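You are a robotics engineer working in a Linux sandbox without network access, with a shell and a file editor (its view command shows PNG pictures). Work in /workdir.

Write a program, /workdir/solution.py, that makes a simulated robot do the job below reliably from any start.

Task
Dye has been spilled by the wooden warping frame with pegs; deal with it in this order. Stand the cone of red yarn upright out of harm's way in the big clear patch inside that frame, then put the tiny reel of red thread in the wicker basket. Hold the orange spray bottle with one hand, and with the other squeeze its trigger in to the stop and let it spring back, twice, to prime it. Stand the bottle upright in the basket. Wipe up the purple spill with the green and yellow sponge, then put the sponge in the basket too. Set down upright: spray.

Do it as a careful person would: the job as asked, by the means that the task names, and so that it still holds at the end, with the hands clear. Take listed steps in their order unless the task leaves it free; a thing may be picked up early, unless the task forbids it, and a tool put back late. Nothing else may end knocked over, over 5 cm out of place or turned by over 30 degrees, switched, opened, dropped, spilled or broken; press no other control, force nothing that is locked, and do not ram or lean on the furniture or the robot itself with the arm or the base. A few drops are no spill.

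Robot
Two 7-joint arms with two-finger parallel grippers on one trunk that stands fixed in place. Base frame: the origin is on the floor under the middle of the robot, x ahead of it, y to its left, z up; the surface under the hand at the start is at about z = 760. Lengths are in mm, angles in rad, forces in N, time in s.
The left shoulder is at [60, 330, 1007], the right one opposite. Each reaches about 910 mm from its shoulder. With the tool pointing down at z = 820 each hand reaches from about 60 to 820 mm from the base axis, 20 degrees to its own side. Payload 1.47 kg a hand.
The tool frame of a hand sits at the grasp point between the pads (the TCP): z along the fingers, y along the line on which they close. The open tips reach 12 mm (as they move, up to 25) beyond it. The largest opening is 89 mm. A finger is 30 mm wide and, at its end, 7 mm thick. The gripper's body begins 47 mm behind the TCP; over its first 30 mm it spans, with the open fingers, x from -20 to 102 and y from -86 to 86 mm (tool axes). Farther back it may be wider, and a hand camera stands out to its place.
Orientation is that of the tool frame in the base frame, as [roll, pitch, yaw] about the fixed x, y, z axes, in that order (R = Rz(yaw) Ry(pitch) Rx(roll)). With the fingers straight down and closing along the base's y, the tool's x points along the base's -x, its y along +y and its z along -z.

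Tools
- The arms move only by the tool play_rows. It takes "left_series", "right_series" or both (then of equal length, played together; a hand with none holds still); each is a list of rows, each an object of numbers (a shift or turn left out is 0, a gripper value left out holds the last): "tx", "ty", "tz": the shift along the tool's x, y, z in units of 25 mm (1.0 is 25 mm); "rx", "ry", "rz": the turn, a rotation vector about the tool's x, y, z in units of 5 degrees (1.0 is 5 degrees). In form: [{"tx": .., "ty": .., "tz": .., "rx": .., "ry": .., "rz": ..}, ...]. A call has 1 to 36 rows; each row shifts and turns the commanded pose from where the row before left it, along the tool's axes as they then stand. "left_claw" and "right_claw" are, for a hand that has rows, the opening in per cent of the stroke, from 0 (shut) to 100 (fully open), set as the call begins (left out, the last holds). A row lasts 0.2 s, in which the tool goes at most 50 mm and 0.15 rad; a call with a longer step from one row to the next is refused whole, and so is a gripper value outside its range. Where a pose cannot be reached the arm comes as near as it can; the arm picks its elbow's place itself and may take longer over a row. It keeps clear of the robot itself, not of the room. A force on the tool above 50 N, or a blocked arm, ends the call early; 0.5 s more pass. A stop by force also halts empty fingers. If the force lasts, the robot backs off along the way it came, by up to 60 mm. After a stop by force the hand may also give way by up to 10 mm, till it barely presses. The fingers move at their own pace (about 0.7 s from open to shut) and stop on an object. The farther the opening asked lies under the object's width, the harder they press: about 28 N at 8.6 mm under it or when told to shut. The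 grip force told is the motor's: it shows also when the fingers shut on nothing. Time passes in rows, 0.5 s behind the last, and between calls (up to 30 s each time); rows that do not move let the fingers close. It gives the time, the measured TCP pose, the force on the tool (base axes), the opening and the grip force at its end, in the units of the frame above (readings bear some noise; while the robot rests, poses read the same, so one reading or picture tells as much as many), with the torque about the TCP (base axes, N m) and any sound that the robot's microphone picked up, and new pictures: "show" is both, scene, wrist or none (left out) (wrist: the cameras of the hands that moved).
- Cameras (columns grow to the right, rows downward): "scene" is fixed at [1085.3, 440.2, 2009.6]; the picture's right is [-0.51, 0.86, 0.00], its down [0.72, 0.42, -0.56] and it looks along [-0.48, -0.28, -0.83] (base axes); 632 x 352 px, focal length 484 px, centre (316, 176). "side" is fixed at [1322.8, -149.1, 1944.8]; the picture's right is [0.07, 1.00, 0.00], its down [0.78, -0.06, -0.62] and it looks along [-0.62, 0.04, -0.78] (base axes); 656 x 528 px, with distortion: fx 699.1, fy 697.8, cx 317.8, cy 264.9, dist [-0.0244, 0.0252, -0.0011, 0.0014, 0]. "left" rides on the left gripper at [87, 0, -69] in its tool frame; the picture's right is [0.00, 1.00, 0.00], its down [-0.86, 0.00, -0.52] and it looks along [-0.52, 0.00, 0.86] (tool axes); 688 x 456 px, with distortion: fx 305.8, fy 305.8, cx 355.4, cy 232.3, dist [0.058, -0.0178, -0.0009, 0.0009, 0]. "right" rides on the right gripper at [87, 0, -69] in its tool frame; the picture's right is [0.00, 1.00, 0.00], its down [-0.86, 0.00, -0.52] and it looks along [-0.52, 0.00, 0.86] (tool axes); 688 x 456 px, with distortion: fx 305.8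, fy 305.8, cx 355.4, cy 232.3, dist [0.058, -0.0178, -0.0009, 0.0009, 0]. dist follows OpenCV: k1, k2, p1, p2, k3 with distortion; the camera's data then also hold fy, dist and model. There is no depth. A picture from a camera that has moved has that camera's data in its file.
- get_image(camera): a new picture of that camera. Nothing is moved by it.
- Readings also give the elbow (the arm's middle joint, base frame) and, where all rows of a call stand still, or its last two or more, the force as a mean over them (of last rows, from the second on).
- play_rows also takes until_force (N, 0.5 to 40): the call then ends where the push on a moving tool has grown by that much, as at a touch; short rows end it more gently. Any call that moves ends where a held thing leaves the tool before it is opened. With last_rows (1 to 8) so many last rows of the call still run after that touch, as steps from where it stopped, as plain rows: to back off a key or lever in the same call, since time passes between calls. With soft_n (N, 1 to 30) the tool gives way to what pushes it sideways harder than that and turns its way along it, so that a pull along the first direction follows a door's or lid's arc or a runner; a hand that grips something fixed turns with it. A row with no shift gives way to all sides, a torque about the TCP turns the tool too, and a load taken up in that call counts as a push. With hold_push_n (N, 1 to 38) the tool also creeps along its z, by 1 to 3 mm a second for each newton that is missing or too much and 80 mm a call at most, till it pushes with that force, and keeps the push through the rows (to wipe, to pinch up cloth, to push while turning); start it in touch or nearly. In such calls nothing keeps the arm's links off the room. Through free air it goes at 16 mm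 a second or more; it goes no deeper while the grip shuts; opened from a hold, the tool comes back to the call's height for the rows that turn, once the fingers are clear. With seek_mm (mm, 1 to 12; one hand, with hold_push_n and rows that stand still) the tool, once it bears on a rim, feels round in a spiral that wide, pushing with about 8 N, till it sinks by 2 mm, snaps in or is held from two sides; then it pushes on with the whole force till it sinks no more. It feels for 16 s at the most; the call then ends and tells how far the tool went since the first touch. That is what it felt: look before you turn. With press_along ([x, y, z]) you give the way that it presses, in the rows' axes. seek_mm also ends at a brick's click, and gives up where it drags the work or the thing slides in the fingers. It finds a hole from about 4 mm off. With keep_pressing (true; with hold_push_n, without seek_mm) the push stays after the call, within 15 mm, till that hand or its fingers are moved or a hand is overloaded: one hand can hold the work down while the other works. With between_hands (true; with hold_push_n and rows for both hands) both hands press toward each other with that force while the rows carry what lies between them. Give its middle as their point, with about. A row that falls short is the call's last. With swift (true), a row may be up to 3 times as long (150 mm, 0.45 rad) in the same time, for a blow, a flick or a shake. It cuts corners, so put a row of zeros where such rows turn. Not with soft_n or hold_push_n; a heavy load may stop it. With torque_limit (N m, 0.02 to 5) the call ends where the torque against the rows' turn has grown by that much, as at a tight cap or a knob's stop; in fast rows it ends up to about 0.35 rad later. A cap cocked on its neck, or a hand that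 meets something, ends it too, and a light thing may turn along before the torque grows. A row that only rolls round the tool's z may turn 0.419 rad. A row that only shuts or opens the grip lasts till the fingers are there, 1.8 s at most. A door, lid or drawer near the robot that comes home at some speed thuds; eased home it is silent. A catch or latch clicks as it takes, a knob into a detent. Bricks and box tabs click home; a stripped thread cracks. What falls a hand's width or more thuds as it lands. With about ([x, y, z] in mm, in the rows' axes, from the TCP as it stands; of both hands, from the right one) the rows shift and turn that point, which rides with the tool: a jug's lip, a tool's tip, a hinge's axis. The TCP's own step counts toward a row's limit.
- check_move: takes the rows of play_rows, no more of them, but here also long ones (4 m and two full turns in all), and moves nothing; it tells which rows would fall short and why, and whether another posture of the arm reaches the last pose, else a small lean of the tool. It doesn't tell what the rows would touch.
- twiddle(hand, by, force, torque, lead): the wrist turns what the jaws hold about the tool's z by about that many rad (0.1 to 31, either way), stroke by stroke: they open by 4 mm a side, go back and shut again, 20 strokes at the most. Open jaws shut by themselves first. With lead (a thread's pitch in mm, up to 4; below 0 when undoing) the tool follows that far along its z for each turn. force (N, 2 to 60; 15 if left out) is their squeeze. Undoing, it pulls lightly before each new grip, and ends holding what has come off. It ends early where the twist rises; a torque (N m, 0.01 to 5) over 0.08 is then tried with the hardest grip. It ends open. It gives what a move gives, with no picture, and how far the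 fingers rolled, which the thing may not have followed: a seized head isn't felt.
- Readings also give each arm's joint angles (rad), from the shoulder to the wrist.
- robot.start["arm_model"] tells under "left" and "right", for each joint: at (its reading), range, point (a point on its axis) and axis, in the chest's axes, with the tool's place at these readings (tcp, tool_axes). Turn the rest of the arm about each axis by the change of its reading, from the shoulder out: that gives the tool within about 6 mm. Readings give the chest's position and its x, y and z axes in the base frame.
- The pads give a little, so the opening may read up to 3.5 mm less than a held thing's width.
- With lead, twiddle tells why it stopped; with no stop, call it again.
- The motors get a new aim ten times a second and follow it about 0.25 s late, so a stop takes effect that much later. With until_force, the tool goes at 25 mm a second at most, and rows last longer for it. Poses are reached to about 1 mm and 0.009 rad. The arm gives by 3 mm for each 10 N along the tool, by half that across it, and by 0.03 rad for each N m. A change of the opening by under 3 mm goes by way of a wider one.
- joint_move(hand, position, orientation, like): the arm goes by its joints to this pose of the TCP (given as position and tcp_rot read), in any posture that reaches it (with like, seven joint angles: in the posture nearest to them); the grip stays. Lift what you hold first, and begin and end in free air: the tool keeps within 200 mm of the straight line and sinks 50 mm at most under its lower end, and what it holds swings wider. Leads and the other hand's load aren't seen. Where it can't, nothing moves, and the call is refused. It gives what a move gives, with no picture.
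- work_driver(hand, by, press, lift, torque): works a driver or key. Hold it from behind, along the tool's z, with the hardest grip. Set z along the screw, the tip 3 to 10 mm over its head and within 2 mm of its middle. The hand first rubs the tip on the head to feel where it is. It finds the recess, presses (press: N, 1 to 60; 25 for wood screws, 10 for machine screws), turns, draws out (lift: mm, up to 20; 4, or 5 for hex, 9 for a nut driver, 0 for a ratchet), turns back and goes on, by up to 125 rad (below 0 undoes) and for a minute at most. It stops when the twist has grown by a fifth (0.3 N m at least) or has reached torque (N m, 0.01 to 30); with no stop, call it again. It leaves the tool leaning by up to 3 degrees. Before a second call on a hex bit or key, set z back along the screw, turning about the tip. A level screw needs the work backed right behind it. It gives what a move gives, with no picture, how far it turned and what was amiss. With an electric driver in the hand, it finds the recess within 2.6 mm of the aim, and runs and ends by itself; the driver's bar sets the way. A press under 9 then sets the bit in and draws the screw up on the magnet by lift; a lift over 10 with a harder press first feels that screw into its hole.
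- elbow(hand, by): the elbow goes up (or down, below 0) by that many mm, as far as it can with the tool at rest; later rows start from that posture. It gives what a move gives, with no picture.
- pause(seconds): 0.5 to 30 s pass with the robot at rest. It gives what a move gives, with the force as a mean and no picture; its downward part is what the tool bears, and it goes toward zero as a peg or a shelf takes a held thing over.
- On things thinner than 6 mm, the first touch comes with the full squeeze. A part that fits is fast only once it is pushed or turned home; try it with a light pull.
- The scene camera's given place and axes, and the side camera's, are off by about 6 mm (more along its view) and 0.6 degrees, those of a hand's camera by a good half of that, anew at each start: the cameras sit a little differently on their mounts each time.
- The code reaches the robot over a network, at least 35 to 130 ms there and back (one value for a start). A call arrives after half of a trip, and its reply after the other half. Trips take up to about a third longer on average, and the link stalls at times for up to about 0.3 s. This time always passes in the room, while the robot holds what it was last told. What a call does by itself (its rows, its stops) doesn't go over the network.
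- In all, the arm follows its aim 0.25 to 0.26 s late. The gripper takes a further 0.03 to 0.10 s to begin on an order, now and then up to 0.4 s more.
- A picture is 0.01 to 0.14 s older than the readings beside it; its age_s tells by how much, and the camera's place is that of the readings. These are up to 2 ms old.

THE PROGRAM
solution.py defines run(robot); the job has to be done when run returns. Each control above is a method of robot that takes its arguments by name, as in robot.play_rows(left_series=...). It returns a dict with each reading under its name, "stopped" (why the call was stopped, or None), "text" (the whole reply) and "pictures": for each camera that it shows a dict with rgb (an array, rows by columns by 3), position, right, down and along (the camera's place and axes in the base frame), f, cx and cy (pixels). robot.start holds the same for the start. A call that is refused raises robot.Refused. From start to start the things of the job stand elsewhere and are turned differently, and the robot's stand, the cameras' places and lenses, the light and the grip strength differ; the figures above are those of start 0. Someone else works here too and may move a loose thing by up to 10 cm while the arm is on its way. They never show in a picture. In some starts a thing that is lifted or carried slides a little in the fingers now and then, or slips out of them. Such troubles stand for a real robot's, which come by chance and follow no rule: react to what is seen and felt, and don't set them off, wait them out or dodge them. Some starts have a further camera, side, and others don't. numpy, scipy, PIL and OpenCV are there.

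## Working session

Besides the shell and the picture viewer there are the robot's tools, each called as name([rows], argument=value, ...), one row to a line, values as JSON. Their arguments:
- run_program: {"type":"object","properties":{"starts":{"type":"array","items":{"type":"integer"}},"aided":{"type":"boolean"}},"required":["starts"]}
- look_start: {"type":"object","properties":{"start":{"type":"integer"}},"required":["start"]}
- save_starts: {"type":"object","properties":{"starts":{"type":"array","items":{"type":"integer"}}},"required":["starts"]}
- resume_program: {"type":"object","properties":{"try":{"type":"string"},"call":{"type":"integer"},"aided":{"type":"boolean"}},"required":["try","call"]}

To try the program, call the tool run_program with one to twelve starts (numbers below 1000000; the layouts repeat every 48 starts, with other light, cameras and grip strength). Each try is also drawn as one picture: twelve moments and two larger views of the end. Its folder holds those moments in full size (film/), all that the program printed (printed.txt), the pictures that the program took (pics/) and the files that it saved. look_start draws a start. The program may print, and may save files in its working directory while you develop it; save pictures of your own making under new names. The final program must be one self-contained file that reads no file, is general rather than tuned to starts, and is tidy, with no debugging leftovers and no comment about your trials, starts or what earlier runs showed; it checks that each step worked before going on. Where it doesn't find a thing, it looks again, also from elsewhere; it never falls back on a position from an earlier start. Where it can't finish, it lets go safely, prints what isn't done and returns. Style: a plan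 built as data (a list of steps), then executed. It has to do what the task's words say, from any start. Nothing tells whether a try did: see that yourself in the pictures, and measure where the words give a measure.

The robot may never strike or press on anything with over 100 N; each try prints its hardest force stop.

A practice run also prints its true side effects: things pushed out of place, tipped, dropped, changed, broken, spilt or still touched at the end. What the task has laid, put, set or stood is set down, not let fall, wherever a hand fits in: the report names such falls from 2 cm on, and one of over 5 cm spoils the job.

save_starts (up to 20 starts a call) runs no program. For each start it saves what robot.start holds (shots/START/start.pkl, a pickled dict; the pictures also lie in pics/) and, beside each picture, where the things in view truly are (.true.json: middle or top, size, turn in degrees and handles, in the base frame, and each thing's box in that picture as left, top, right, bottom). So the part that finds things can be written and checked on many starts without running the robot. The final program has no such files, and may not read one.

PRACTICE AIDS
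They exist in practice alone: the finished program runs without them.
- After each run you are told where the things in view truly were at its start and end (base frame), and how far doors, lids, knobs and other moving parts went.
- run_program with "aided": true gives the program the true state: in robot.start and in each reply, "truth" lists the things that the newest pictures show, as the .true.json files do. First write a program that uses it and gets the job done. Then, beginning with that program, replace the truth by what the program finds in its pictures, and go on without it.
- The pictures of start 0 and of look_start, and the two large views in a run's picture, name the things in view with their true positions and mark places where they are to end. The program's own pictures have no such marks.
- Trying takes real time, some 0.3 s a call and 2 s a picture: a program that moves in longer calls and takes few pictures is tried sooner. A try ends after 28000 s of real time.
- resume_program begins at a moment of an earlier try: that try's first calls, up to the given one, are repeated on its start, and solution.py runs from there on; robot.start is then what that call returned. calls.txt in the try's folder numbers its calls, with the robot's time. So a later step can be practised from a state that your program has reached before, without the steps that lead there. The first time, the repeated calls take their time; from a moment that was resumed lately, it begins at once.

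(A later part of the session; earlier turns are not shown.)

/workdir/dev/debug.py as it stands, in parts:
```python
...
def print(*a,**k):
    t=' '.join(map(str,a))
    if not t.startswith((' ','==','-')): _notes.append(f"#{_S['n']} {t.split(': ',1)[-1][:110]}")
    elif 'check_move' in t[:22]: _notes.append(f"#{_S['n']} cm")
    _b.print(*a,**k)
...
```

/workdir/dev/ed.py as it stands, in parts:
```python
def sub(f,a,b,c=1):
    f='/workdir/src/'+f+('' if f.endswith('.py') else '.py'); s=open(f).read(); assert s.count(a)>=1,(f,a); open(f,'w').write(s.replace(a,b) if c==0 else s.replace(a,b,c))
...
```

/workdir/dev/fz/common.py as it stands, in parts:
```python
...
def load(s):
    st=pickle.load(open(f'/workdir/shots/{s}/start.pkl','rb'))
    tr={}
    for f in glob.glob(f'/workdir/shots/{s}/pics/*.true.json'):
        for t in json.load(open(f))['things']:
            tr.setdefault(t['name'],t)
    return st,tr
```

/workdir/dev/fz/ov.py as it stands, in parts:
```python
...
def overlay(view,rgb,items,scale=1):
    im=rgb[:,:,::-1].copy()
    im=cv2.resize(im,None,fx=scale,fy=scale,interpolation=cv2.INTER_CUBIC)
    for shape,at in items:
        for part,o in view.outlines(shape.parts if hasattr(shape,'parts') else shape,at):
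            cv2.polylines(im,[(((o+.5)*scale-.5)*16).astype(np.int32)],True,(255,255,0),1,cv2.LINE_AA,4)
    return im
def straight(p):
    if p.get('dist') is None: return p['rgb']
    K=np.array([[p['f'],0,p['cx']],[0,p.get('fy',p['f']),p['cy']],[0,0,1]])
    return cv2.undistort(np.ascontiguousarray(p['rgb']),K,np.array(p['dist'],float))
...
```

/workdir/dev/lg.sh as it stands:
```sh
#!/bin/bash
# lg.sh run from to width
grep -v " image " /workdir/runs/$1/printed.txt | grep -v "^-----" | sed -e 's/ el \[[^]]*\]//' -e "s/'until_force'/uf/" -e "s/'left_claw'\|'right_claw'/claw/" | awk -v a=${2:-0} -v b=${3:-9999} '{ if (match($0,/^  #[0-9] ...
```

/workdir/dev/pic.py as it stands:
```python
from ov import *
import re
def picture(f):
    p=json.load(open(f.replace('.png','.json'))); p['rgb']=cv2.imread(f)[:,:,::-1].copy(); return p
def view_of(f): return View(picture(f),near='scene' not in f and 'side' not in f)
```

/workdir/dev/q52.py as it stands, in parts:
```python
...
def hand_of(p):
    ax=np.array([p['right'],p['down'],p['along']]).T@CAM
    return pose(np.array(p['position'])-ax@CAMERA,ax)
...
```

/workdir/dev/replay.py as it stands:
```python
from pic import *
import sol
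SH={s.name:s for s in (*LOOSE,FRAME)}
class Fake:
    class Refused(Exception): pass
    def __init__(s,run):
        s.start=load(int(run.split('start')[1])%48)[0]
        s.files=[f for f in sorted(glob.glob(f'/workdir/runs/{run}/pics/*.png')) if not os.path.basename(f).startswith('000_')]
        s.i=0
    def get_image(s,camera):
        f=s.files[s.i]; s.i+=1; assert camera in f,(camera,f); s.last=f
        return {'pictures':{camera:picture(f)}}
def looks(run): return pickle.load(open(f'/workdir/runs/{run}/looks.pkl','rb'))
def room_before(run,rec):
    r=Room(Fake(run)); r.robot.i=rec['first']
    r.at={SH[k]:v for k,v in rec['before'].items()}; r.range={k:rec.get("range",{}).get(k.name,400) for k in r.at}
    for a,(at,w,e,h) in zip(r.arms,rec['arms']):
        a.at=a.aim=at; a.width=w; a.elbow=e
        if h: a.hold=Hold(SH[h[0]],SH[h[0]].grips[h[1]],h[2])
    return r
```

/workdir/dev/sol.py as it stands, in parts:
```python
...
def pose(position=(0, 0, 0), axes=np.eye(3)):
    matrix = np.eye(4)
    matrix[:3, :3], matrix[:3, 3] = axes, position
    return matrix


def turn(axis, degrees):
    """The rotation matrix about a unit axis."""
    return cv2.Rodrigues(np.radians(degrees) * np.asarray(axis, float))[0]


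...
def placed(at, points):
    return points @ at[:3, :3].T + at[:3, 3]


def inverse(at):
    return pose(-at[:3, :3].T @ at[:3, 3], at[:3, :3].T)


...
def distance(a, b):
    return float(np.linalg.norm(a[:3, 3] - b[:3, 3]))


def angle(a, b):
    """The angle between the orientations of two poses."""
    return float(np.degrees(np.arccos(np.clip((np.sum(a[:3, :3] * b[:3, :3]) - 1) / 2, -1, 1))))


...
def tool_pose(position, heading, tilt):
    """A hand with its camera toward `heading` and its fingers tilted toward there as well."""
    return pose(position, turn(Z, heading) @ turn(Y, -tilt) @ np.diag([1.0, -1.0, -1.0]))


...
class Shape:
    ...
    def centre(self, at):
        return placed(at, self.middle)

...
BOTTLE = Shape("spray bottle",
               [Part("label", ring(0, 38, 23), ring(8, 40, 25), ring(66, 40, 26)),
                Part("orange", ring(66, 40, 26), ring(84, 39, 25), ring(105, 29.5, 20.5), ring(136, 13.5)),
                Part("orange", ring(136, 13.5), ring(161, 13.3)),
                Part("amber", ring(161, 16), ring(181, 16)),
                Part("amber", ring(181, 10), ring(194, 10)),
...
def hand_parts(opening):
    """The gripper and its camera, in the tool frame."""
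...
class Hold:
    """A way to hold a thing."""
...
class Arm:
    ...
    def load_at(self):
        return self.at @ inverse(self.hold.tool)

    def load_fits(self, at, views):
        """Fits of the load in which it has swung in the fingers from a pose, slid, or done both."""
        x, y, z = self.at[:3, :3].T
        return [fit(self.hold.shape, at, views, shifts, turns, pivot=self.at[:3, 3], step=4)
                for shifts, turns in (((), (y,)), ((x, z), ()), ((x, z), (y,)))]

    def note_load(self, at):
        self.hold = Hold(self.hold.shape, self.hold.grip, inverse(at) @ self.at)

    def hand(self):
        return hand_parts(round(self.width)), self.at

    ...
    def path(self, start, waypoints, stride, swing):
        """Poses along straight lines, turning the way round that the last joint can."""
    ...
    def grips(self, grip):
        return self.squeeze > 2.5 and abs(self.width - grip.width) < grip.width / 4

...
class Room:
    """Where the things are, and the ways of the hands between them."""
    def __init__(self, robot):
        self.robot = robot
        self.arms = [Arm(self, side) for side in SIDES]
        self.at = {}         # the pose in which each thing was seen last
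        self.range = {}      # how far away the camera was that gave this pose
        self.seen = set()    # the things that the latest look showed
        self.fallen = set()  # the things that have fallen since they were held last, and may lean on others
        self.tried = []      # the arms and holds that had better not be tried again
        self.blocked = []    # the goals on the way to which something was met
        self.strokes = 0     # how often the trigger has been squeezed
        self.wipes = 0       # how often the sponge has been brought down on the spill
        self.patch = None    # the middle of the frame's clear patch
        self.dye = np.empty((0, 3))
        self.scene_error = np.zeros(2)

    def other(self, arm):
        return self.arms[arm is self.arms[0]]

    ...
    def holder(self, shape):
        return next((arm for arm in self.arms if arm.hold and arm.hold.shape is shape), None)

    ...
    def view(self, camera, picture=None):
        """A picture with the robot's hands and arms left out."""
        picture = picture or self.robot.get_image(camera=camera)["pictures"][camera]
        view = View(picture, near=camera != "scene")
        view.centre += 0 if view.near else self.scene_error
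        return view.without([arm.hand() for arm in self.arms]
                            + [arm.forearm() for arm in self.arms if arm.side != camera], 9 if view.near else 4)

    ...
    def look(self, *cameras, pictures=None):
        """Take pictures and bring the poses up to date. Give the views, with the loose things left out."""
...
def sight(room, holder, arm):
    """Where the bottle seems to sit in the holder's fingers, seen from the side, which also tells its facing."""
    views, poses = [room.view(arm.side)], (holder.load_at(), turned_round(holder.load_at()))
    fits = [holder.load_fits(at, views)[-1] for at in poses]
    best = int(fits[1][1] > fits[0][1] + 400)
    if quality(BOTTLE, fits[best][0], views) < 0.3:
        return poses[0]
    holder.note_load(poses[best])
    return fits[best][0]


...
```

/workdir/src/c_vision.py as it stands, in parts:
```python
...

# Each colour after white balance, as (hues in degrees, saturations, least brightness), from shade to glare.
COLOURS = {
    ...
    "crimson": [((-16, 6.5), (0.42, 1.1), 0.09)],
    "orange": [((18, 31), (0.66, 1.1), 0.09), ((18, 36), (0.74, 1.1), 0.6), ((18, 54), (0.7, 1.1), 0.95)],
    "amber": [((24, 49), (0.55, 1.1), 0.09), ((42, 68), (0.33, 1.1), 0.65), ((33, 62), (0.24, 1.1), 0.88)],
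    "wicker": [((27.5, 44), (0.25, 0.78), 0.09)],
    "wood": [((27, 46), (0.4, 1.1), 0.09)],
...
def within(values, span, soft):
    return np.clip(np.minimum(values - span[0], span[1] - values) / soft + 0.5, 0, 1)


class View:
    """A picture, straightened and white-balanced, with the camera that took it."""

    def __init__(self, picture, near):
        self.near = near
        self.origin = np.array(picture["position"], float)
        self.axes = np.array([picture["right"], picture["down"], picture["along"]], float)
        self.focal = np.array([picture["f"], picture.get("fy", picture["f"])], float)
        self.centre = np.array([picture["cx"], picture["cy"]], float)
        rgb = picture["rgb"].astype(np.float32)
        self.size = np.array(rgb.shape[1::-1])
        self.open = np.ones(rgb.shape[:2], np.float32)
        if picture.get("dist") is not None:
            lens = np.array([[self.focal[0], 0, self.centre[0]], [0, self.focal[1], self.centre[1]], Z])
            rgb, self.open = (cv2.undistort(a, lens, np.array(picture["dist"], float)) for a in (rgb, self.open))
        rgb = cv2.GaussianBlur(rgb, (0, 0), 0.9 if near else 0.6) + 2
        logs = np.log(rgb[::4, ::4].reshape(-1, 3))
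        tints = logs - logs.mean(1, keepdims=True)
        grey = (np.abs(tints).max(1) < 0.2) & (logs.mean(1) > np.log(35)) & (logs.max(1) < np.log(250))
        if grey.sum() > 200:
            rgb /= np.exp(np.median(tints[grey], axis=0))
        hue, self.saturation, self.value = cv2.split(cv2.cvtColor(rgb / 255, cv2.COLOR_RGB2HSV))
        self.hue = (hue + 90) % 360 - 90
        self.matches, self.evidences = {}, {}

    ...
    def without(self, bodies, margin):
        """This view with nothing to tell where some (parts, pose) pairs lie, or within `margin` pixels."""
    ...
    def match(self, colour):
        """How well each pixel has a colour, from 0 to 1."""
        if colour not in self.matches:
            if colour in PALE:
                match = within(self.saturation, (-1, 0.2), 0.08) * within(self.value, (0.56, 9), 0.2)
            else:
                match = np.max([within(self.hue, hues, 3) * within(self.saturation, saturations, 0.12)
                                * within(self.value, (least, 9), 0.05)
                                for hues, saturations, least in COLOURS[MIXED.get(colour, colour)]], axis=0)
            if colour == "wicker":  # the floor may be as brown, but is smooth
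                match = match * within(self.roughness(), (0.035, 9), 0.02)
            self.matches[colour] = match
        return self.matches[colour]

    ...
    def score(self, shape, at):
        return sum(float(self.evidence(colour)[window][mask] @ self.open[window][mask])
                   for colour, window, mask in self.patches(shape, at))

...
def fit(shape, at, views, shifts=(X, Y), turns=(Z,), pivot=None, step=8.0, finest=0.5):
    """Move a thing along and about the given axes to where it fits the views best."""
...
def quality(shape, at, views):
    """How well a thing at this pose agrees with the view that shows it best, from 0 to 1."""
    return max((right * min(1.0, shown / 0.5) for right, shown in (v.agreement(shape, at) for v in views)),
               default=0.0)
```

View /workdir/dev/r.png

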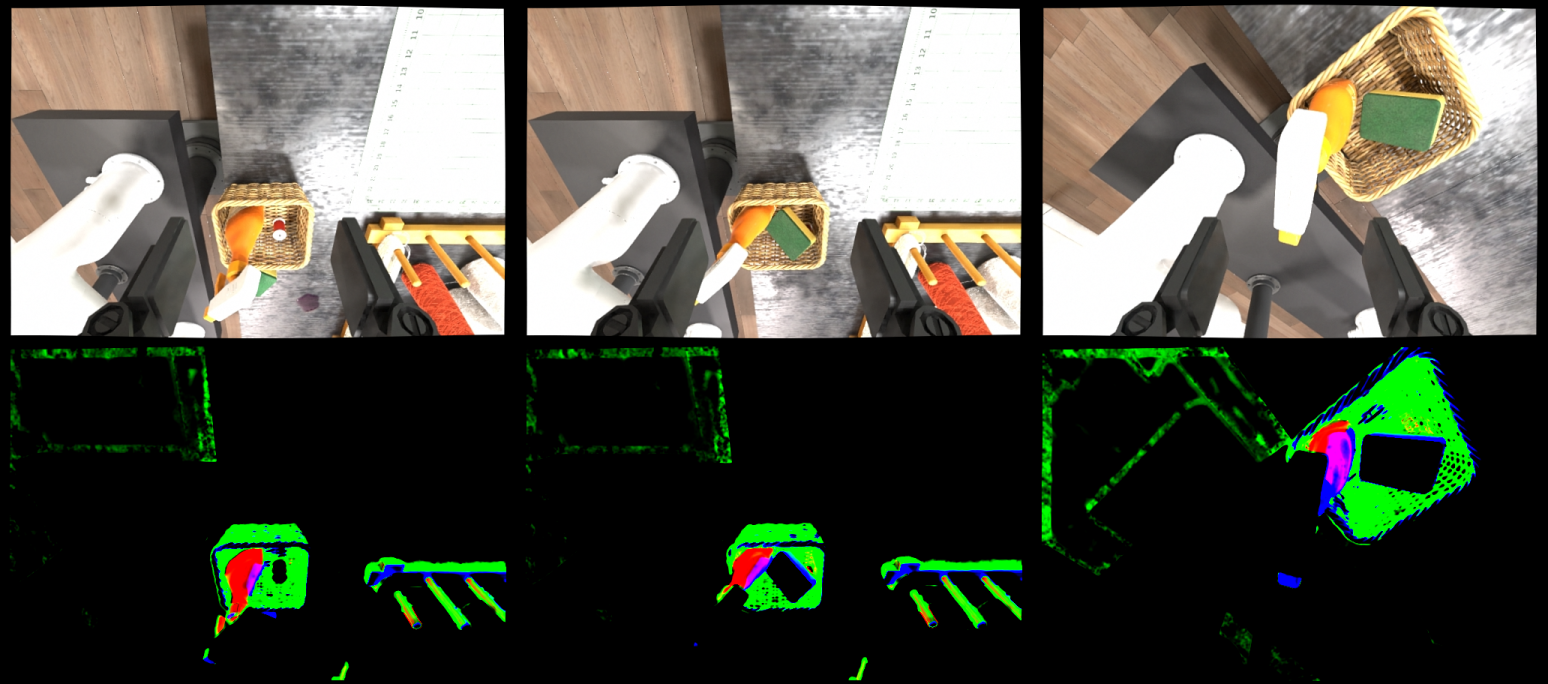

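```bash
cd /workdir/dev; F='grep -v \[move.<travel\]'; echo 1093; ./lg.sh 039_start1093 84 150 165 | $F | grep -v "come_to\]"; echo 1003; ./lg.sh 039_start1003 112 142 165 | $F| grep -v "come_to\]"; echo 1097; ./lg.sh 039_start1097 126 146 175 | grep -v "come_to\]"
```

```text
1093
 #87 t=183 l 2r {claw: 78.7} at [349,510,1100] tilt 0 w 69.4 g 0 F [-0.1,0.2,0.8] [fingers <take] 
 look ('left',) 0.3s: bottle[461,52,872]; basket[378,252,804]; sponge[313,28,776]; reel[414,205,790] 
 #91 t=190 l 5r {uf: 6.0} at [452,48,1020] tilt 0 w 69.4 g 0 F [-0.4,0.5,0.3] [move <feel] 
 look ('left',) 0.1s: bottle[461,51,872]; basket[378,252,804]; sponge[313,28,776]; reel[414,205,790] 
 #93 t=192 l 10r {uf: 6.0} at [452,47,976] tilt 0 w 69.4 g 0 F [0.6,-0.5,-0.4] [move <feel] 
 look ('left',) 0.2s: bottle[460,51,872]; basket[378,252,804]; sponge[309,36,776]; reel[414,205,790] 
 #95 t=194 l 2r {claw: 0.0} at [452,47,976] tilt 0 w 24.3 g 26 F [-0.4,-0.4,-1.2] [fingers <take] 
 #96 t=195 l 3r at [452,47,993] tilt 0 w 24.3 g 27 F [0.2,-0.8,-6.3] [move <take_for] 
 #98 t=202 r 2r {claw: 100.0} at [350,-510,1098] tilt 0 w 89.0 g 0 F [-0.3,-0.2,-0.8] [fingers] 
 #99 t=207 r 20r at [413,-140,932] tilt 90 w 89.0 g 0 F [-0.2,0.5,0.2] [move] 
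 refit d[0,0,0] a0
 refit d[-30,0,-3] a14
 #101 t=208 r 3r at [394,-110,926] tilt 90 w 89.0 g 0 F [0.2,0.1,0.0] [move] 
 #102 t=211 r 12r {uf: 6.0} at [394,-50,926] tilt 90 w 89.0 g 0 F [-0.3,-0.7,-0.2] [move <feel] 
 #103 t=212 r 2r at [392,-50,927] tilt 90 w 89.0 g 1 F [1.8,0.1,-1.0] [move] 
 #104 t=214 r 2r {claw: 0.0} at [391,-52,928] tilt 90 w 34.3 g 25 F [-0.2,-2.4,0.7] [fingers <stroke] heard: click
 #105 t=215 r 2r {claw: 87.6} at [387,-48,927] tilt 90 w 76.4 g 0 F [-5.4,2.0,0.8] [fingers <stroke] 
 #107 t=218 r 2r {claw: 0.0} at [391,-51,928] tilt 90 w 34.4 g 25 F [-1.3,0.5,1.3] [fingers <stroke] 
 #108 t=220 r 2r {claw: 87.6} at [387,-48,927] tilt 90 w 76.0 g 0 F [-5.3,2.3,0.5] [fingers <stroke] 
 #110 t=223 r 2r {claw: 100.0} at [384,-47,926] tilt 90 w 88.2 g 0 F [-1.5,0.2,-4.0] [fingers] 
 #111 t=225 r 8r at [414,-140,932] tilt 90 w 88.9 g 0 F [0.9,0.3,0.4] [move] 
 refit d[0,0,0] a0
 refit d[10,0,30] a5
 #113 t=228 r 8r at [413,-220,1103] tilt 90 w 88.9 g 0 F [-0.8,-0.1,-0.6] [move] 
prime the spray bottle: the trigger did not go to its stop
 refit d[8,0,-20] a0
 look ('scene','left','right') 0.3s: cone[737,50,847]; bottle*[397,-50,895] sl9; basket[378,252,804]; sponge[315,34,776] HOLD CHANGED 
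 look ('left',) 0.1s: bottle*[488,18,888]; basket[378,252,804] 
 #123 t=241 l 18r {uf: 3.0} at [475,17,978] tilt 9 w 24.3 g 26 F [-0.2,0.4,-5.2] [move <lower] TOUCH5
 #124 t=242 l 2r {claw: 78.7} at [475,17,978] tilt 9 w 69.8 g 0 F [0.5,-0.5,0.1] [fingers <let_go] 
 #125 t=245 l 4r at [475,17,1030] tilt 9 w 69.8 g 0 F [0.9,0.2,-0.3] [move <back_off] 
 look ('left',) 0.4s: bottle[503,16,872]; basket[378,252,804]; sponge[315,34,776]; reel[414,205,790] 
 #128 t=247 l 2r {claw: 78.7} at [475,17,1030] tilt 9 w 69.8 g 0 F [0.4,0.5,0.0] [fingers <take] 
 look ('left',) 0.1s: bottle[502,16,872]; basket[378,252,804]; sponge[315,34,776]; reel[414,205,790] 
 #132 t=250 l 5r {uf: 6.0} at [491,15,1020] tilt 10 w 69.8 g 0 F [-0.7,-0.4,0.2] [move <feel] 
 look ('left',) 0.1s: bottle[502,16,872]; basket[378,252,804]; sponge[315,34,776] 
 #134 t=253 l 10r {uf: 6.0} at [490,15,975] tilt 10 w 69.8 g 0 F [-0.2,0.8,-0.7] [move <feel] 
 look ('left',) 0.1s: bottle[504,16,872]; basket[378,252,804] 
 #136 t=254 l 1r {uf: 6.0} at [493,15,975] tilt 10 w 69.8 g 0 F [-1.0,-0.3,0.1] [move <feel] 
 #137 t=255 l 2r {claw: 0.0} at [493,15,975] tilt 10 w 24.1 g 26 F [-0.6,-0.3,-0.2] [fingers <take] 
 #138 t=256 l 3r at [492,15,992] tilt 10 w 24.1 g 26 F [-0.4,0.6,-6.0] [move <take_for] 
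 #140 t=263 r 2r {claw: 100.0} at [350,-510,1100] tilt 0 w 88.9 g 0 F [-0.5,-0.8,-0.8] [fingers] 
 #141 t=268 r 19r at [416,-141,931] tilt 90 w 88.9 g 0 F [-0.1,0.6,0.4] [move] 
 refit d[0,0,0] a0
 refit d[-6,0,-4] a1
 #143 t=269 r 3r at [408,-111,928] tilt 90 w 88.9 g 0 F [0.0,0.5,-0.7] [move] 
 #144 t=272 r 12r {uf: 6.0} at [408,-51,929] tilt 90 w 88.9 g 0 F [-0.5,0.6,-0.5] [move <feel] 
 #145 t=273 r 2r at [404,-51,929] tilt 90 w 88.9 g 0 F [-0.2,-0.1,0.2] [move] 
 #146 t=275 r 2r {claw: 0.0} at [406,-54,928] tilt 90 w 49.7 g 26 F [0.9,-4.2,-0.6] [fingers <stroke] heard: click
 #147 t=276 r 2r {claw: 87.6} at [404,-51,929] tilt 90 w 77.7 g 0 F [-0.5,0.0,0.2] [fingers <stroke] 
 #149 t=279 r 2r {claw: 100.0} at [404,-51,929] tilt 90 w 88.8 g 0 F [0.1,-0.4,0.7] [fingers] 
 #150 t=281 r 8r at [414,-142,933] tilt 90 w 88.8 g 0 F [0.1,-1.0,-0.8] [move] 
 refit d[0,0,0] a0
 refit d[1,0,2] a0
1003
 #112 t=233 r 2r {claw: 100.0} at [412,-51,934] tilt 90 w 88.9 g 0 F [-0.2,-0.3,-0.1] [fingers] 
 #113 t=235 r 8r at [414,-142,930] tilt 90 w 88.9 g 0 F [-0.5,1.1,-0.1] [move] 
 refit d[0,0,0] a0
 refit d[1,0,1] a0
 #115 t=238 r 8r at [414,-220,1097] tilt 90 w 88.9 g 0 F [0.5,0.7,0.3] [move] 
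 done cpu 4s dye 4984 patch [691,22,760]
== stand the spray bottle in the basket
 refit d[10,11,-7] a6
 look ('left',) 0.2s: bottle*[322,251,977] sl6; basket[346,200,804] HOLD CHANGED 
 #122 t=263 l 19r {uf: 4.0} at [304,227,1060] tilt 4 w 24.0 g 28 F [0.3,-0.3,-3.5] [move <lower] TOUCH9
 #123 t=265 l 4r at [302,228,1093] tilt 4 w 24.0 g 28 F [-0.2,-0.2,-5.0] [move <lower] 
stand the spray bottle in the basket: the spray bottle met something on its way down
 look ('scene','left','right') 0.4s: cone[691,22,847]; bottle*[312,240,986]; basket[346,200,804]; sponge[243,-171,776] 
 look ('left',) 0.1s: bottle*[318,234,986]; basket[346,200,804]; sponge[243,-171,776] 
 #132 t=274 l 19r {uf: 4.0} at [309,223,1002] tilt 4 w 24.0 g 28 F [1.0,0.2,-4.7] [move <lower] 
 #133 t=277 l 18r {uf: 3.0} at [308,222,984] tilt 4 w 24.0 g 28 F [1.5,-0.4,-4.5] [move <lower] TOUCH12
 #134 t=278 l 2r {claw: 78.7} at [308,222,984] tilt 4 w 70.0 g 0 F [0.6,0.2,0.4] [fingers <let_go] 
 #135 t=280 l 4r at [308,223,1030] tilt 4 w 70.0 g 0 F [0.1,-0.2,0.1] [move <back_off] 
 look ('left',) 0.7s: bottle[307,215,880]; basket[337,202,804]; reel[374,248,790] 
 done cpu 2s dye 4984 patch [691,22,760]
== wipe up the spill
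 #138 elbow {'hand': 'left','by': 61.40000000000009} -> [-39,332,1289] 
 look ('right',) 0.1s: basket[337,202,804]; sponge[243,-171,776]; reel[374,248,790] 
 look ('left',) 0.1s: bottle[307,215,880]; basket[337,202,804] 
1097
 #127 t=246 r 2r {claw: 100.0} at [428,0,976] tilt 91 w 88.7 g 0 F [-0.1,0.7,0.2] [fingers] 
 #128 t=248 r 8r at [426,-90,978] tilt 90 w 88.7 g 0 F [0.1,-0.8,-0.4] [move] 
 refit d[0,0,0] a0
 refit d[0,0,0] a0
 #130 t=251 r 7r at [424,-170,1150] tilt 90 w 88.7 g 0 F [0.3,-0.7,0.6] [move] 
 #131 t=254 r 15r at [350,-510,1098] tilt 0 w 88.7 g 0 F [0.3,0.3,-0.1] [move <travel] 
 done cpu 6s dye 5012 patch [790,95,760]
== stand the spray bottle in the basket
 #133 t=258 l 19r {uf: 4.0} at [420,72,1034] tilt 10 w 23.7 g 0 F [-1.1,0.6,0.3] [move <travel] TOUCH4
 #134 t=259 l 2r {claw: 0.0} at [420,72,1034] tilt 10 w 0.0 g 15 F [0.7,0.3,0.6] [fingers <check_grip] 
stand the spray bottle in the basket: the spray bottle slipped out of the fingers
 #136 t=262 l 10r at [358,309,1023] tilt 15 w 0.0 g 15 F [-0.1,0.8,-0.3] [move <travel] 
 look ('left',) 1.1s: bottle[431,78,872]; basket[391,306,804]; reel[354,261,790] 
 #138 t=267 l 15r at [351,510,1100] tilt 0 w 0.0 g 16 F [-0.4,0.1,0.1] [move <travel] 
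 look ('scene','left','right') 0.4s: cone[790,90,847]; bottle[431,78,872]; basket[391,306,804]; sponge[387,-42,776]; reel[354,261,790] 
 #143 t=270 l 2r {claw: 78.7} at [351,510,1100] tilt 0 w 69.6 g 0 F [-0.2,-0.4,0.3] [fingers <take] 
 #144 t=273 l 15r at [421,74,1046] tilt 10 w 69.6 g 0 F [0.9,0.1,0.3] [move <travel] 
 look ('left',) 0.2s: bottle[436,76,872]; basket[391,306,804]; sponge[387,-42,776]; reel[354,261,790] 
```

```bash
cd /workdir/dev; ls ../runs/039_start1093/pics/1*right.png | sed 's/.*\///' | tr '\n' ' '; echo; ls ../runs/039_start1003/pics/1*left.png | sed 's/.*\///' | tr '\n' ' '; grep -n "^ *\(100\|112\|121\)\b" ../runs/039_start1093/calls.txt | head; head -5 ../runs/039_start1093/calls.txt; grep "image" ../runs/039_start1093/printed.txt | grep -n sight;  grep "image" ../runs/039_start1003/printed.txt | grep -n "#1[12]"
```

```text
100_right.png 119_right.png 132_right.png 138_right.png 165_right.png 175_right.png 193_right.png 
109_left.png 113_left.png 115_left.png 142_left.png 148_left.png 152_left.png 160_left.png 166_left.png 169_left.png 174_left.png 179_left.png 181_left.png 198_left.png 100:100 206.7 s get_image
112:112 225.4 s get_image
121:121 238.2 s check_move
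1 11.0 s play_rows
2 11.7 s play_rows
3 19.4 s play_rows
4 20.2 s play_rows
5 20.2 s get_image
33:  #100 image right [view <sight <prime]
34:  #112 image right [view <sight <prime]
43:  #142 image right [view <sight <prime]
44:  #151 image right [view <sight <prime]
5:  #11 image scene [view <align_scene <get_bearings]
34:  #114 image right [view <sight <prime]
35:  #119 image left [view <look <_dlook <set_down]
36:  #124 image scene [view <look <_dlook <survey]
37:  #125 image left [view <look <_dlook <survey]
38:  #126 image right [view <look <_dlook <survey]
39:  #129 image left [view <look <_dlook <set_down]
```

```bash
cd /workdir/dev; cat > q56.py <<'E'
from replay import *
def nth(run,i): return [f for f in sorted(glob.glob(f'/workdir/runs/{run}/pics/*.png')) if '/000_' not in f][i]
a=[]
for run,i in (('039_start1093',32),('039_start1093',33),('039_start1003',34)):
    f=nth(run,i); print(f); v=view_of(f); im=straight(picture(f))
    if '1003' in run:
        rec=next(r for r in looks(run) if r['first']==i); r=room_before(run,rec); arm=r.arms[0]; at0=arm.load_at()
        vv=r.view('left'); fits=arm.load_fits(at0,[vv]); print(vv.score(BOTTLE,at0),[(round(s),quality(BOTTLE,x,[vv])) for x,s in fits]); im=overlay(v,im,[(BOTTLE,at0)])
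    else: im=im[:,:,::-1]
    m=np.dstack([v.match(c) for c in ('white','amber','orange')])*255
    a.append(np.vstack([cv2.resize(x.astype(np.uint8),(516,342),interpolation=cv2.INTER_AREA) for x in (im,m)]))
cv2.imwrite('r.png',np.hstack(a))
E
python3 q56.py
```

```text
/workdir/runs/039_start1093/pics/119_right.png
/workdir/runs/039_start1093/pics/132_right.png
/workdir/runs/039_start1003/pics/142_left.png
-1416.2407546043396 [(-695, 0.9311160191651514), (958, 0.8997148021973568), (1265, 0.8196299769828618)]
```

View /workdir/dev/r.png

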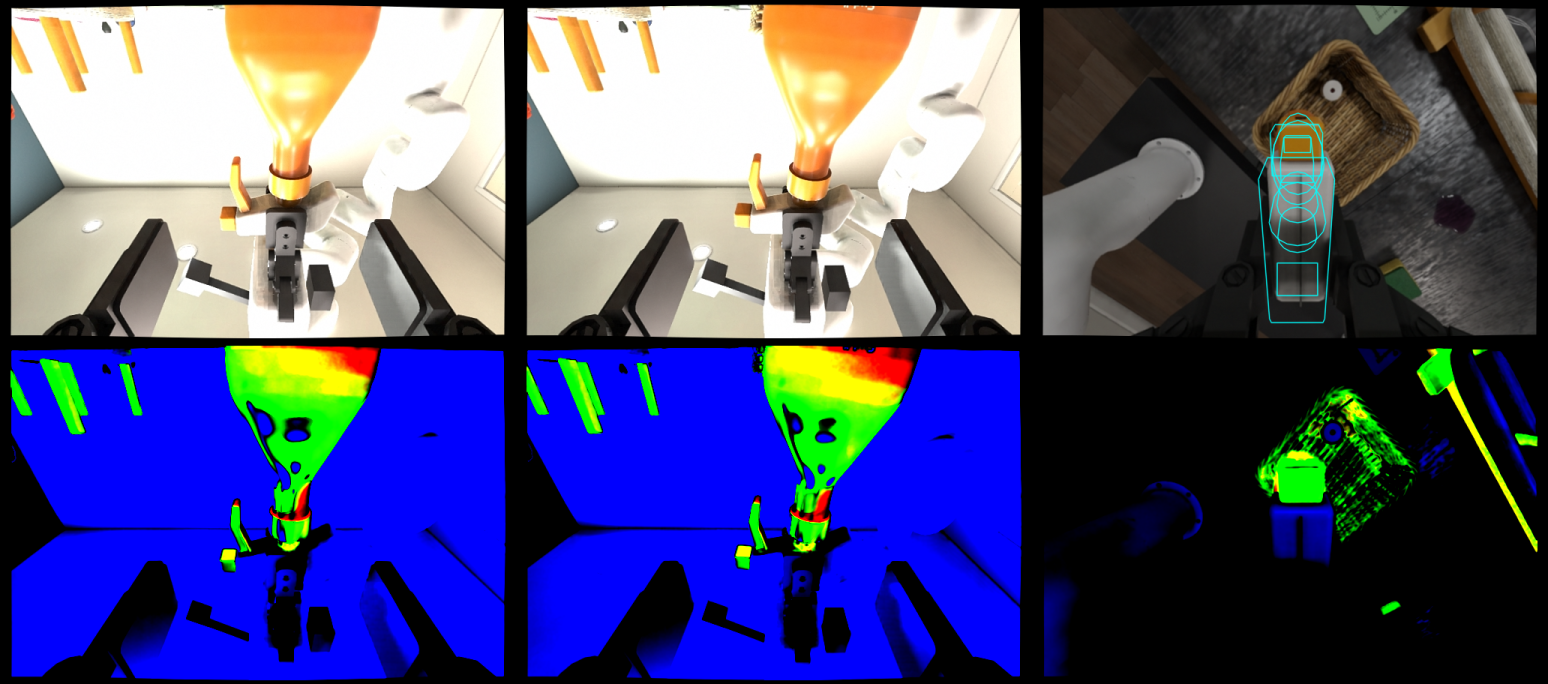

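```bash
cd /workdir/dev; cat reg.py; cat > q57.py <<'E'
from pic import *
R={}
for d in sorted(os.listdir('/workdir/shots')):
    if not d.isdigit(): continue
    for c in ('scene','left','right'):
        im=cv2.imread(glob.glob(f'/workdir/shots/{d}/pics/*{c}.png')[0])[::3,::3].min(2)
        R.setdefault(c,[]).append((int(d),*np.percentile(im,(50,97,99)),(im>250).mean()*100))
for c,v in R.items():
    v=np.array(v); print(c,len(v))
    for k,n in ((1,'p50'),(2,'p97'),(3,'p99'),(4,'clip%')): print('  ',n,np.percentile(v[:,k],(0,2,10,25,50,75,90,98,100)).round())
    print('   dark',[(int(a[0]),int(a[3])) for a in v[np.argsort(v[:,3])[:7]]],'bright',[(int(a[0]),int(a[4])) for a in v[np.argsort(-v[:,4])[:7]]])
v=view_of('/workdir/runs/039_start1093/pics/119_right.png')
for x,y in ((400,30),(400,90),(380,130),(400,150),(385,200),(385,250),(350,60),(460,70)): print((x,y),v.hue[y,x].round(),v.saturation[y,x].round(2),v.value[y,x].round(2))
v=view_of('/workdir/runs/039_start184/pics/333_left.png')
m=np.zeros(v.hue.shape,np.uint8); cv2.line(m,(455,262),(600,190),1,8); cv2.line(m,(375,125),(510,25),1,8); m=m>0
for a in (v.hue,v.saturation,v.value): print(np.percentile(a[m],(5,25,50,75,95)).round(2))
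E
python3 q57.py
```

```text
# replay all looks of runs, carrying the own estimate on; list the big errors
from replay import *
import sys, collections
N={CONE:'small yarn cone',REEL:'thread spool',BASKET:'wicker basket',BOTTLE:'stain remover spray',SPONGE:'sponge'}
C=collections.defaultdict(list)
for run in sorted(os.path.basename(d) for p in sys.argv[1:] for d in glob.glob(f'/workdir/runs/{p}') if os.path.exists(d+'/looks.pkl')):
    mine={}; out=[]; L=looks(run); prev_after=None
    for i,rec in enumerate(L):
        room=room_before(run,rec)
        for s in LOOSE:
            if s in mine and s in room.at and not room.holder(s) and s.name in rec['fresh_keep'] if 'fresh_keep' in rec else False: pass
        if i==0: err=np.zeros(2)
        if i==3:
            j=room.robot.i; room.robot.i=L[1]['first']; r2=room_before(run,L[1]); room.arms,keep=r2.arms,room.arms; room.align_scene(); room.arms=keep; room.robot.i=j; err=room.scene_error; out.append(str(err))
        room.scene_error=err
        if BASKET in mine: room.at[BASKET],room.range[BASKET]=mine[BASKET]
        try: room.look(*rec['cams'],pictures={c:picture(f'/workdir/runs/{run}/pics/000_{c}.png') for c in rec['cams']} if rec['start'] else None)
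        except (IndexError,AssertionError): break
        if rec['cams'][0]=='scene' and i>=3:
            room.robot.i=rec['first']; v=room.view('scene'); e=[]
            for sh,T in true_poses(rec['truth']).items():
                if N.get(sh) in rec['fresh'] and not room.holder(sh) and v.agreement(sh,T)[1]>.9: C['scene '+sh.name].append(np.linalg.norm((settle(sh,T,[v])[0]-T)[:3,3]))
        if BASKET in room.at: mine[BASKET]=room.at[BASKET],room.range[BASKET]
        for s in room.seen:
            t=rec['truth'].get(N[s])
            if t and N[s] in rec['fresh']:
                e=np.linalg.norm(s.centre(room.at[s])-t['centre']); C[s.name].append(e)
                if e>(15 if s is BASKET else 26): out.append(f"#{rec['n']}{s.name.split()[-1][:4]}{e:.0f}")
    print(run,*out)
for k,v in C.items(): print(k,len(v),np.percentile(v,[50,90,99]).round(1))
scene 160
   p50 [ 50.  63.  69.  75.  83.  96. 111. 134. 152.]
   p97 [166. 195. 207. 217. 225. 235. 243. 254. 255.]
   p99 [171. 209. 220. 227. 235. 246. 253. 255. 255.]
   clip% [0. 0. 0. 0. 0. 0. 2. 4. 5.]
   dark [(1027, 171), (1062, 192), (1011, 203), (1099, 209), (37, 209), (1087, 211), (1006, 212)] bright [(11, 5), (1012, 5), (1091, 4), (10, 4), (1051, 4), (23, 3), (1016, 3)]
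left 160
   p50 [ 53.  58.  67.  71.  78.  84.  91. 106. 116.]
   p97 [148. 162. 175. 184. 198. 210. 220. 245. 255.]
   p99 [159. 177. 191. 203. 215. 228. 239. 254. 255.]
   clip% [ 0.  0.  0.  0.  0.  0.  1.  2. 12.]
   dark [(1059, 159), (1048, 167), (1003, 176), (1016, 177), (1090, 179), (29, 184), (1025, 185)] bright [(55, 11), (28, 2), (1012, 2), (1069, 2), (1026, 1), (1092, 1), (1097, 1)]
right 160
   p50 [ 54.  63.  69.  75.  81.  88.  95. 104. 157.]
   p97 [149. 168. 186. 199. 209. 222. 236. 251. 255.]
   p99 [165. 183. 208. 222. 232. 242. 254. 255. 255.]
   clip% [ 0.  0.  0.  0.  0.  0.  2.  3. 18.]
   dark [(54, 165), (1081, 166), (1029, 181), (1090, 182), (47, 188), (1037, 191), (1028, 197)] bright [(1093, 18), (1049, 5), (1052, 3), (21, 3), (1023, 2), (27, 2), (1010, 1)]
(400, 30) 27.0 0.77 0.94
(400, 90) 39.0 0.68 0.94
(380, 130) 60.0 0.32 0.94
(400, 150) 43.0 0.47 0.94
(385, 200) 43.0 0.49 0.94
(385, 250) 65.0 0.49 0.98
(350, 60) 35.0 0.75 0.94
(460, 70) 30.0 0.72 0.94
[ 27.15  31.95  40.95  65.68 208.56]
[0.03 0.14 0.37 0.52 0.71]
[0.41 0.58 0.74 0.91 0.99]
```

```bash
cd /workdir/dev; cp sol.py sol_039.py; rm -rf src_039; cp -r ../src src_039; cat > e9.py <<'E'
from ed import *
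sub('c_vision.py','''((18, 54), (0.7, 1.1), 0.95)],''','''((18, 54), (0.47, 1.1), CLIPPED)],''')
sub('c_vision.py','''    "wicker": [((27.5, 44), (0.25, 0.78), 0.09)],''','''    "wicker": [((27.5, 44), (0.25, 0.78), 0.09), ((27.5, 66), (0.2, 0.7), CLIPPED)],''')
sub('c_vision.py','''# Each colour after white''','''CLIPPED = 1.5  # the brightness given to pixels that are too bright for the camera, and look too yellow and pale

# Each colour after white''')
sub('c_vision.py','''def __init__(self, picture, near):''','''def __init__(self, picture, near, gain=1.0):''')
sub('c_vision.py','''        logs = np.log(''','''        clipped = rgb.max(2) > 250
        logs = np.log(''')
sub('c_vision.py','''        hue, self.saturation, self.value = cv2.split(cv2.cvtColor(rgb / 255, cv2.COLOR_RGB2HSV))
''','''        hue, self.saturation, self.value = cv2.split(cv2.cvtColor(rgb * (gain / 255), cv2.COLOR_RGB2HSV))
        self.brightness = np.where(clipped, np.float32(CLIPPED + 0.1), self.value)
''')
sub('c_vision.py','''* within(self.value, (least, 9), 0.05)''','''* within(self.brightness, (least, 9), 0.05)''')
sub('g_room.py','''        self.scene_error = np.zeros(2)
''','''        self.scene_error = np.zeros(2)
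        self.gains = {camera: max(1.0, 210 / float(np.percentile(picture["rgb"].min(2), 99)))  # brighten dim cameras
                      for camera, picture in robot.start["pictures"].items()}
''')
sub('g_room.py','''View(picture, near=camera != "scene")''','''View(picture, near=camera != "scene", gain=self.gains[camera])''')
E
PYTHONPATH=. python3 e9.py; bash build.sh
cat > reg2.py <<'E'
# replay each look from its recorded state with two builds; print where they differ
import sys,importlib,glob,os,pickle,numpy as np
from pic import picture,load
mods=[importlib.import_module(m) for m in sys.argv[1].split(',')]
class Fake:
    def __init__(s,run):
        s.start=dict(load(int(run.split('start')[1])%48)[0]); s.start['pictures']={c:picture(f'/workdir/runs/{run}/pics/000_{c}.png') for c in ('scene','left','right')}
        s.files=[f for f in sorted(glob.glob(f'/workdir/runs/{run}/pics/*.png')) if not os.path.basename(f).startswith('000_')]
    def get_image(s,camera):
        f=s.files[s.i]; s.i+=1; assert camera in f,(camera,f); return {'pictures':{camera:picture(f)}}
N={'cone of red yarn':'small yarn cone','reel of red thread':'thread spool','wicker basket':'wicker basket','spray bottle':'stain remover spray','sponge':'sponge'}
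def one(m,f,rec):
    SH={s.name:s for s in (*m.LOOSE,m.FRAME)}; r=m.Room(f); f.i=rec['first']
    r.at={SH[k]:v for k,v in rec['before'].items()}; r.range={k:rec['range'].get(k.name,400) for k in r.at}
    for a,(at,w,e,h) in zip(r.arms,rec['arms']):
        a.at=a.aim=at; a.width=w; a.elbow=e
        if h: a.hold=m.Hold(SH[h[0]],SH[h[0]].grips[h[1]],h[2])
    r.look(*rec['cams'],pictures=f.start['pictures'] if rec['start'] else None)
    out={s.name:s.centre(r.at[s]) for s in r.seen}
    out.update({a.hold.shape.name:a.hold.shape.centre(a.load_at()) for a in r.arms if a.hold})
    return out
for run in sorted(os.path.basename(d) for p in sys.argv[2:] for d in glob.glob(f'/workdir/runs/{p}') if os.path.exists(d+'/looks.pkl')):
    f=Fake(run); txt=[]
    for rec in pickle.load(open(f'/workdir/runs/{run}/looks.pkl','rb')):
        a,b=(one(m,f,rec) for m in mods)
        for k in {*a,*b}:
            if k not in a or k not in b or np.linalg.norm(a[k]-b[k])>5:
                s=lambda d:','.join(f'{x:.0f}' for x in d[k][:2]) if k in d else '-'
                t=rec['truth'].get(N[k]); t=f"(T{t['centre'][0]:.0f},{t['centre'][1]:.0f})" if t else ''
                txt.append(f"#{rec['n']}{k.split()[-1][:4]} {s(a)}>{s(b)}{t}")
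    print(run,' '.join(txt),flush=True)
E
(python3 reg2.py sol_039,sol 039_start184 039_start1003 039_start1049 039_start1027 038_start1012 > a0.txt 2>&1 & python3 reg2.py sol_039,sol 039_start1093 039_start1005 039_start1059 039_start1097 038_start1061 > a1.txt 2>&1; wait); cat a0.txt a1.txt
```

```text
038_start1012 
039_start1003 #119thre ->384,249 #126thre ->384,249 #129thre ->384,249 #171spon 396,-70>395,-68 #211thre ->373,245 #221thre ->375,244
039_start1027 #66thre ->488,189 #150thre ->494,209
039_start1049 
039_start184 #92bask 336,270>346,261 #92thre ->386,235 #95bask ->335,273 #120bask 342,254>344,260 #127bask 337,254>338,259 #211bask 336,272>339,267 #230bask 336,271>344,262 #245bask 335,266>341,266 #256bask 338,270>340,265 #264bask 338,270>344,261 #287bask 338,269>340,264 #294bask 334,267>337,262 #298bask 339,254>339,262 #327bask 334,268>337,263
038_start1061 
039_start1005 
039_start1059 #58bask ->383,258
039_start1093 #78thre ->412,208 #78bask 367,279>377,253 #84thre ->413,207 #84bask 369,274>378,253 #167bask ->378,258
039_start1097 
```

```bash
cd /workdir/dev; cat > q58.py <<'E'
import sys,importlib,glob,os,re,numpy as np
from pic import picture
from q52 import hand_of
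mods=[importlib.import_module(m) for m in sys.argv[1].split(',')]
for run in sorted(os.path.basename(d) for p in sys.argv[2:] for d in glob.glob(f'/workdir/runs/{p}') if os.path.exists(d+'/looks.pkl')):
    ims=[l for l in open(f'/workdir/runs/{run}/printed.txt') if re.match(r'  #\d+ image',l)]
    files=[f for f in sorted(glob.glob(f'/workdir/runs/{run}/pics/*.png')) if '/000_' not in f]; txt=run[4:]
    for l,f in list(zip(ims,files)):
        if '<sight' not in l: continue
        p=picture(f); cam=l.split()[2]; hand=hand_of(p); res=[]
        for m in mods:
            g=max(1,210/np.percentile(picture(f'/workdir/runs/{run}/pics/000_{cam}.png')['rgb'].min(2),99))
            v=m.View(p,True,g) if hasattr(m,'CLIPPED') else m.View(p,True); fits=[]
            for h in (0,180):
                R=m.turn(m.Z,h); at=m.pose(hand[:3,3]+90*hand[:3,2]-R@[14,0,157],R); T=at@m.tool_pose((0,0,215),0,0)
                vv=v.without([(m.hand_parts(89),hand),(m.hand_parts(24),T)],9)
                x,s=m.fit(m.BOTTLE,at,[vv],(T[:3,0],T[:3,2]),(T[:3,1],),pivot=T[:3,3],step=4); fits.append((s,x,at,m.quality(m.BOTTLE,x,[vv])))
            s,x,at,q=max(fits,key=lambda e:e[0]); d=m.placed(x,157*m.Z)-m.placed(at,157*m.Z)
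            res.append(f"{d[0]:.0f},{d[2]:.0f},a{m.angle(x,at):.0f},q{q:.1f}")
        txt+=' | '+(res[0] if res[0]==res[1] else ' > '.join(res))
        if txt.count('|')>=2: break
    print(txt,flush=True)
E
(python3 q58.py sol_039,sol '039_*' '038_*' > a0.txt 2>&1 & python3 q58.py sol_039,sol '031_*' > a1.txt 2>&1; wait); cat a0.txt a1.txt
```

```text
start1012 | 2,-6,a0,q0.7 | 2,-6,a0,q0.6
start1061 | 10,-2,a0,q0.7 | 4,1,a0,q0.6
start1003 | 4,6,a0,q0.7 | -0,3,a0,q0.7
start1005 | -2,-0,a0,q0.7 | -0,2,a0,q0.7
start1027 | -4,2,a2,q0.5 | -6,3,a1,q0.5
start1049 | 2,-0,a0,q0.7 > 2,0,a0,q0.7 | 2,-4,a1,q0.7
Traceback (most recent call last):
  File "/workdir/dev/q58.py", line 13, in <module>
    v=m.View(p,True,g) if hasattr(m,'CLIPPED') else m.View(p,True); fits=[]
      ~~~~~~^^^^^^^^^^
  File "/workdir/dev/sol.py", line 295, in __init__
    hue, self.saturation, self.value = cv2.split(cv2.cvtColor(rgb * (gain / 255), cv2.COLOR_RGB2HSV))
                                                 ~~~~~~~~~~~~^^^^^^^^^^^^^^^^^^^^^^^^^^^^^^^^^^^^^^^
cv2.error: OpenCV(4.12.0) /io/opencv/modules/imgproc/src/color.simd_helpers.hpp:94: error: (-2:Unspecified error) in function 'cv::impl::{anonymous}::CvtHelper<VScn, VDcn, VDepth, sizePolicy>::CvtHelper(cv::InputArray, cv::OutputArray, int) [with VScn = cv::impl::{anonymous}::Set<3, 4>; VDcn = cv::impl::{anonymous}::Set<3>; VDepth = cv::impl::{anonymous}::Set<0, 5>; cv::impl::{anonymous}::SizePolicy sizePolicy = cv::impl::<unnamed>::NONE; cv::InputArray = const cv::_InputArray&; cv::OutputArray = const cv::_OutputArray&]'
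> Unsupported depth of input image:
>     'VDepth::contains(depth)'
> where
>     'depth' is 6 (CV_64F)

start164 | -0,8,a0,q0.7 | -1,-2,a0,q0.7
start165 | 4,-2,a0,q0.7 | 1,-6,a1,q0.7
start166 | 6,5,a0,q0.6 | 5,5,a0,q0.6
start167 | 4,4,a0,q0.6 | 4,3,a0,q0.6
start168 | 4,-2,a0,q0.7 | 4,0,a0,q0.6
start169 | 0,-5,a1,q0.7 | -2,-6,a0,q0.7
Traceback (most recent call last):
  File "/workdir/dev/q58.py", line 13, in <module>
    v=m.View(p,True,g) if hasattr(m,'CLIPPED') else m.View(p,True); fits=[]
      ~~~~~~^^^^^^^^^^
  File "/workdir/dev/sol.py", line 295, in __init__
    hue, self.saturation, self.value = cv2.split(cv2.cvtColor(rgb * (gain / 255), cv2.COLOR_RGB2HSV))
                                                 ~~~~~~~~~~~~^^^^^^^^^^^^^^^^^^^^^^^^^^^^^^^^^^^^^^^
cv2.error: OpenCV(4.12.0) /io/opencv/modules/imgproc/src/color.simd_helpers.hpp:94: error: (-2:Unspecified error) in function 'cv::impl::{anonymous}::CvtHelper<VScn, VDcn, VDepth, sizePolicy>::CvtHelper(cv::InputArray, cv::OutputArray, int) [with VScn = cv::impl::{anonymous}::Set<3, 4>; VDcn = cv::impl::{anonymous}::Set<3>; VDepth = cv::impl::{anonymous}::Set<0, 5>; cv::impl::{anonymous}::SizePolicy sizePolicy = cv::impl::<unnamed>::NONE; cv::InputArray = const cv::_InputArray&; cv::OutputArray = const cv::_OutputArray&]'
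> Unsupported depth of input image:
>     'VDepth::contains(depth)'
> where
>     'depth' is 6 (CV_64F)
```

```bash
cd /workdir/dev; cat > e9.py <<'E'
from ed import *
sub('c_vision.py','''        hue, self.saturation, self.value = cv2.split(cv2.cvtColor(rgb * (gain / 255), cv2.COLOR_RGB2HSV))
''','''        rgb *= gain / 255
        hue, self.saturation, self.value = cv2.split(cv2.cvtColor(rgb, cv2.COLOR_RGB2HSV))
''')
sub('g_room.py','''210 / float(np.percentile(picture["rgb"].min(2), 99)))''','''210 / np.percentile(picture["rgb"].min(2), 99))''')
E
PYTHONPATH=. python3 e9.py; bash build.sh; (python3 q58.py sol_039,sol '039_start10[5-9]*' '039_start184' '026_*' > a0.txt 2>&1 & python3 q58.py sol_039,sol '031_start17*' '031_start2*' '030_*' > a1.txt 2>&1; wait); cat a0.txt a1.txt
```

```text
start1059 | 0,-4,a0,q0.7 | -0,-4,a0,q0.7
start1093 | -29,-86,a14,q0.8 > -6,-4,a0,q0.7 | -47,-57,a1,q0.6 > -8,1,a5,q0.7
start1097 | 2,-2,a0,q0.6 | -2,-4,a0,q0.6
start184 | 2,5,a0,q0.6 | 5,1,a0,q0.6
start197 | 9,-4,a0,q0.6 | 7,-4,a0,q0.6
start245 | -2,3,a0,q0.7 | 0,3,a0,q0.7
start341 | -4,-3,a0,q0.7 | -3,-3,a0,q0.7
start389 | 6,-0,a0,q0.7 | 3,1,a0,q0.7
start437 | 0,-2,a0,q0.5 | 0,-1,a2,q0.6
start485 | 4,1,a0,q0.6 | 0,2,a1,q0.6
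start170 | -1,6,a0,q0.7 > -2,4,a0,q0.7 | -2,2,a0,q0.7
start171 | 2,-1,a0,q0.7 | 3,-1,a0,q0.7
start172 | 0,2,a0,q0.6 | 2,-1,a0,q0.6
start173 | 0,-0,a0,q0.7 | 6,0,a1,q0.7
start174 | -3,2,a0,q0.7 | -3,3,a1,q0.6
start211 | -3,-0,a0,q0.6 | -4,1,a0,q0.6
```

```bash
cd /workdir/dev; cat > e9.py <<'E'
from ed import *
sub('i_steps.py','''    best = int(fits[1][1] > fits[0][1] + 400)
    if quality(BOTTLE, fits[best][0], views) < 0.3:
        return poses[0]
    holder.note_load(poses[best])
    return fits[best][0]
''','''    turned = fits[1][1] > fits[0][1] + 400
    expected, seen = poses[turned], fits[turned][0]
    slide = distance(seen @ inverse(expected) @ holder.at, holder.at)
    if quality(BOTTLE, seen, views) < 0.3 or slide > 30:
        return poses[0]
    holder.note_load(expected)
    return seen
''')
E
PYTHONPATH=. python3 e9.py; bash build.sh debug; awk 'length>120' sol.py; grep -n "def climb" -A3 sol.py | head -3; grep -n "return sum(float" sol.py; python3 - <<'E'
import sol, numpy as np
from pic import *
v=view_of('/workdir/runs/039_start1093/pics/119_right.png')
r=fit(BOTTLE,pose((400,-50,775)),[v],step=4); print(type(r[1]), type(r[1]>r[1]+400))
E
timeout 200 python3 mock.py 0 2 | cut -c1-250
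```

```text
422:def climb(score, count, step, finest):
423-    """Maximise a function of `count` offsets by a pattern search; give the offsets and the score."""
424-    best = np.zeros(count)
392:        return sum(float(self.evidence(colour)[window][mask] @ self.open[window][mask])
<class 'float'> <class 'bool'>
The job is done.
0 17s calls 122 rows 1014 pics 40 l takes cone(40,0,5), l takes reel(30,0,15), r takes spra(10,0,7), l takes spra(10,0,7), l takes spon(10,15,25) [[35.0, -35.0, 8.0], [-36.0, -36.0, 8.0], [17.0, 17.0, 23.0]] gap 9 2
The job is done.
1 19s calls 139 rows 1118 pics 45 l takes cone(40,0,5), l takes reel(20,0,15), r takes spra(0,0,7), l takes spra(10,0,7), r takes spon(30,15,25), l takes spon(0,0,25) [[-40.0, -40.0, 8.0], [-36.0, 36.0, 8.0], [21.0, -21.0, 8.0]] gap 11 1
```

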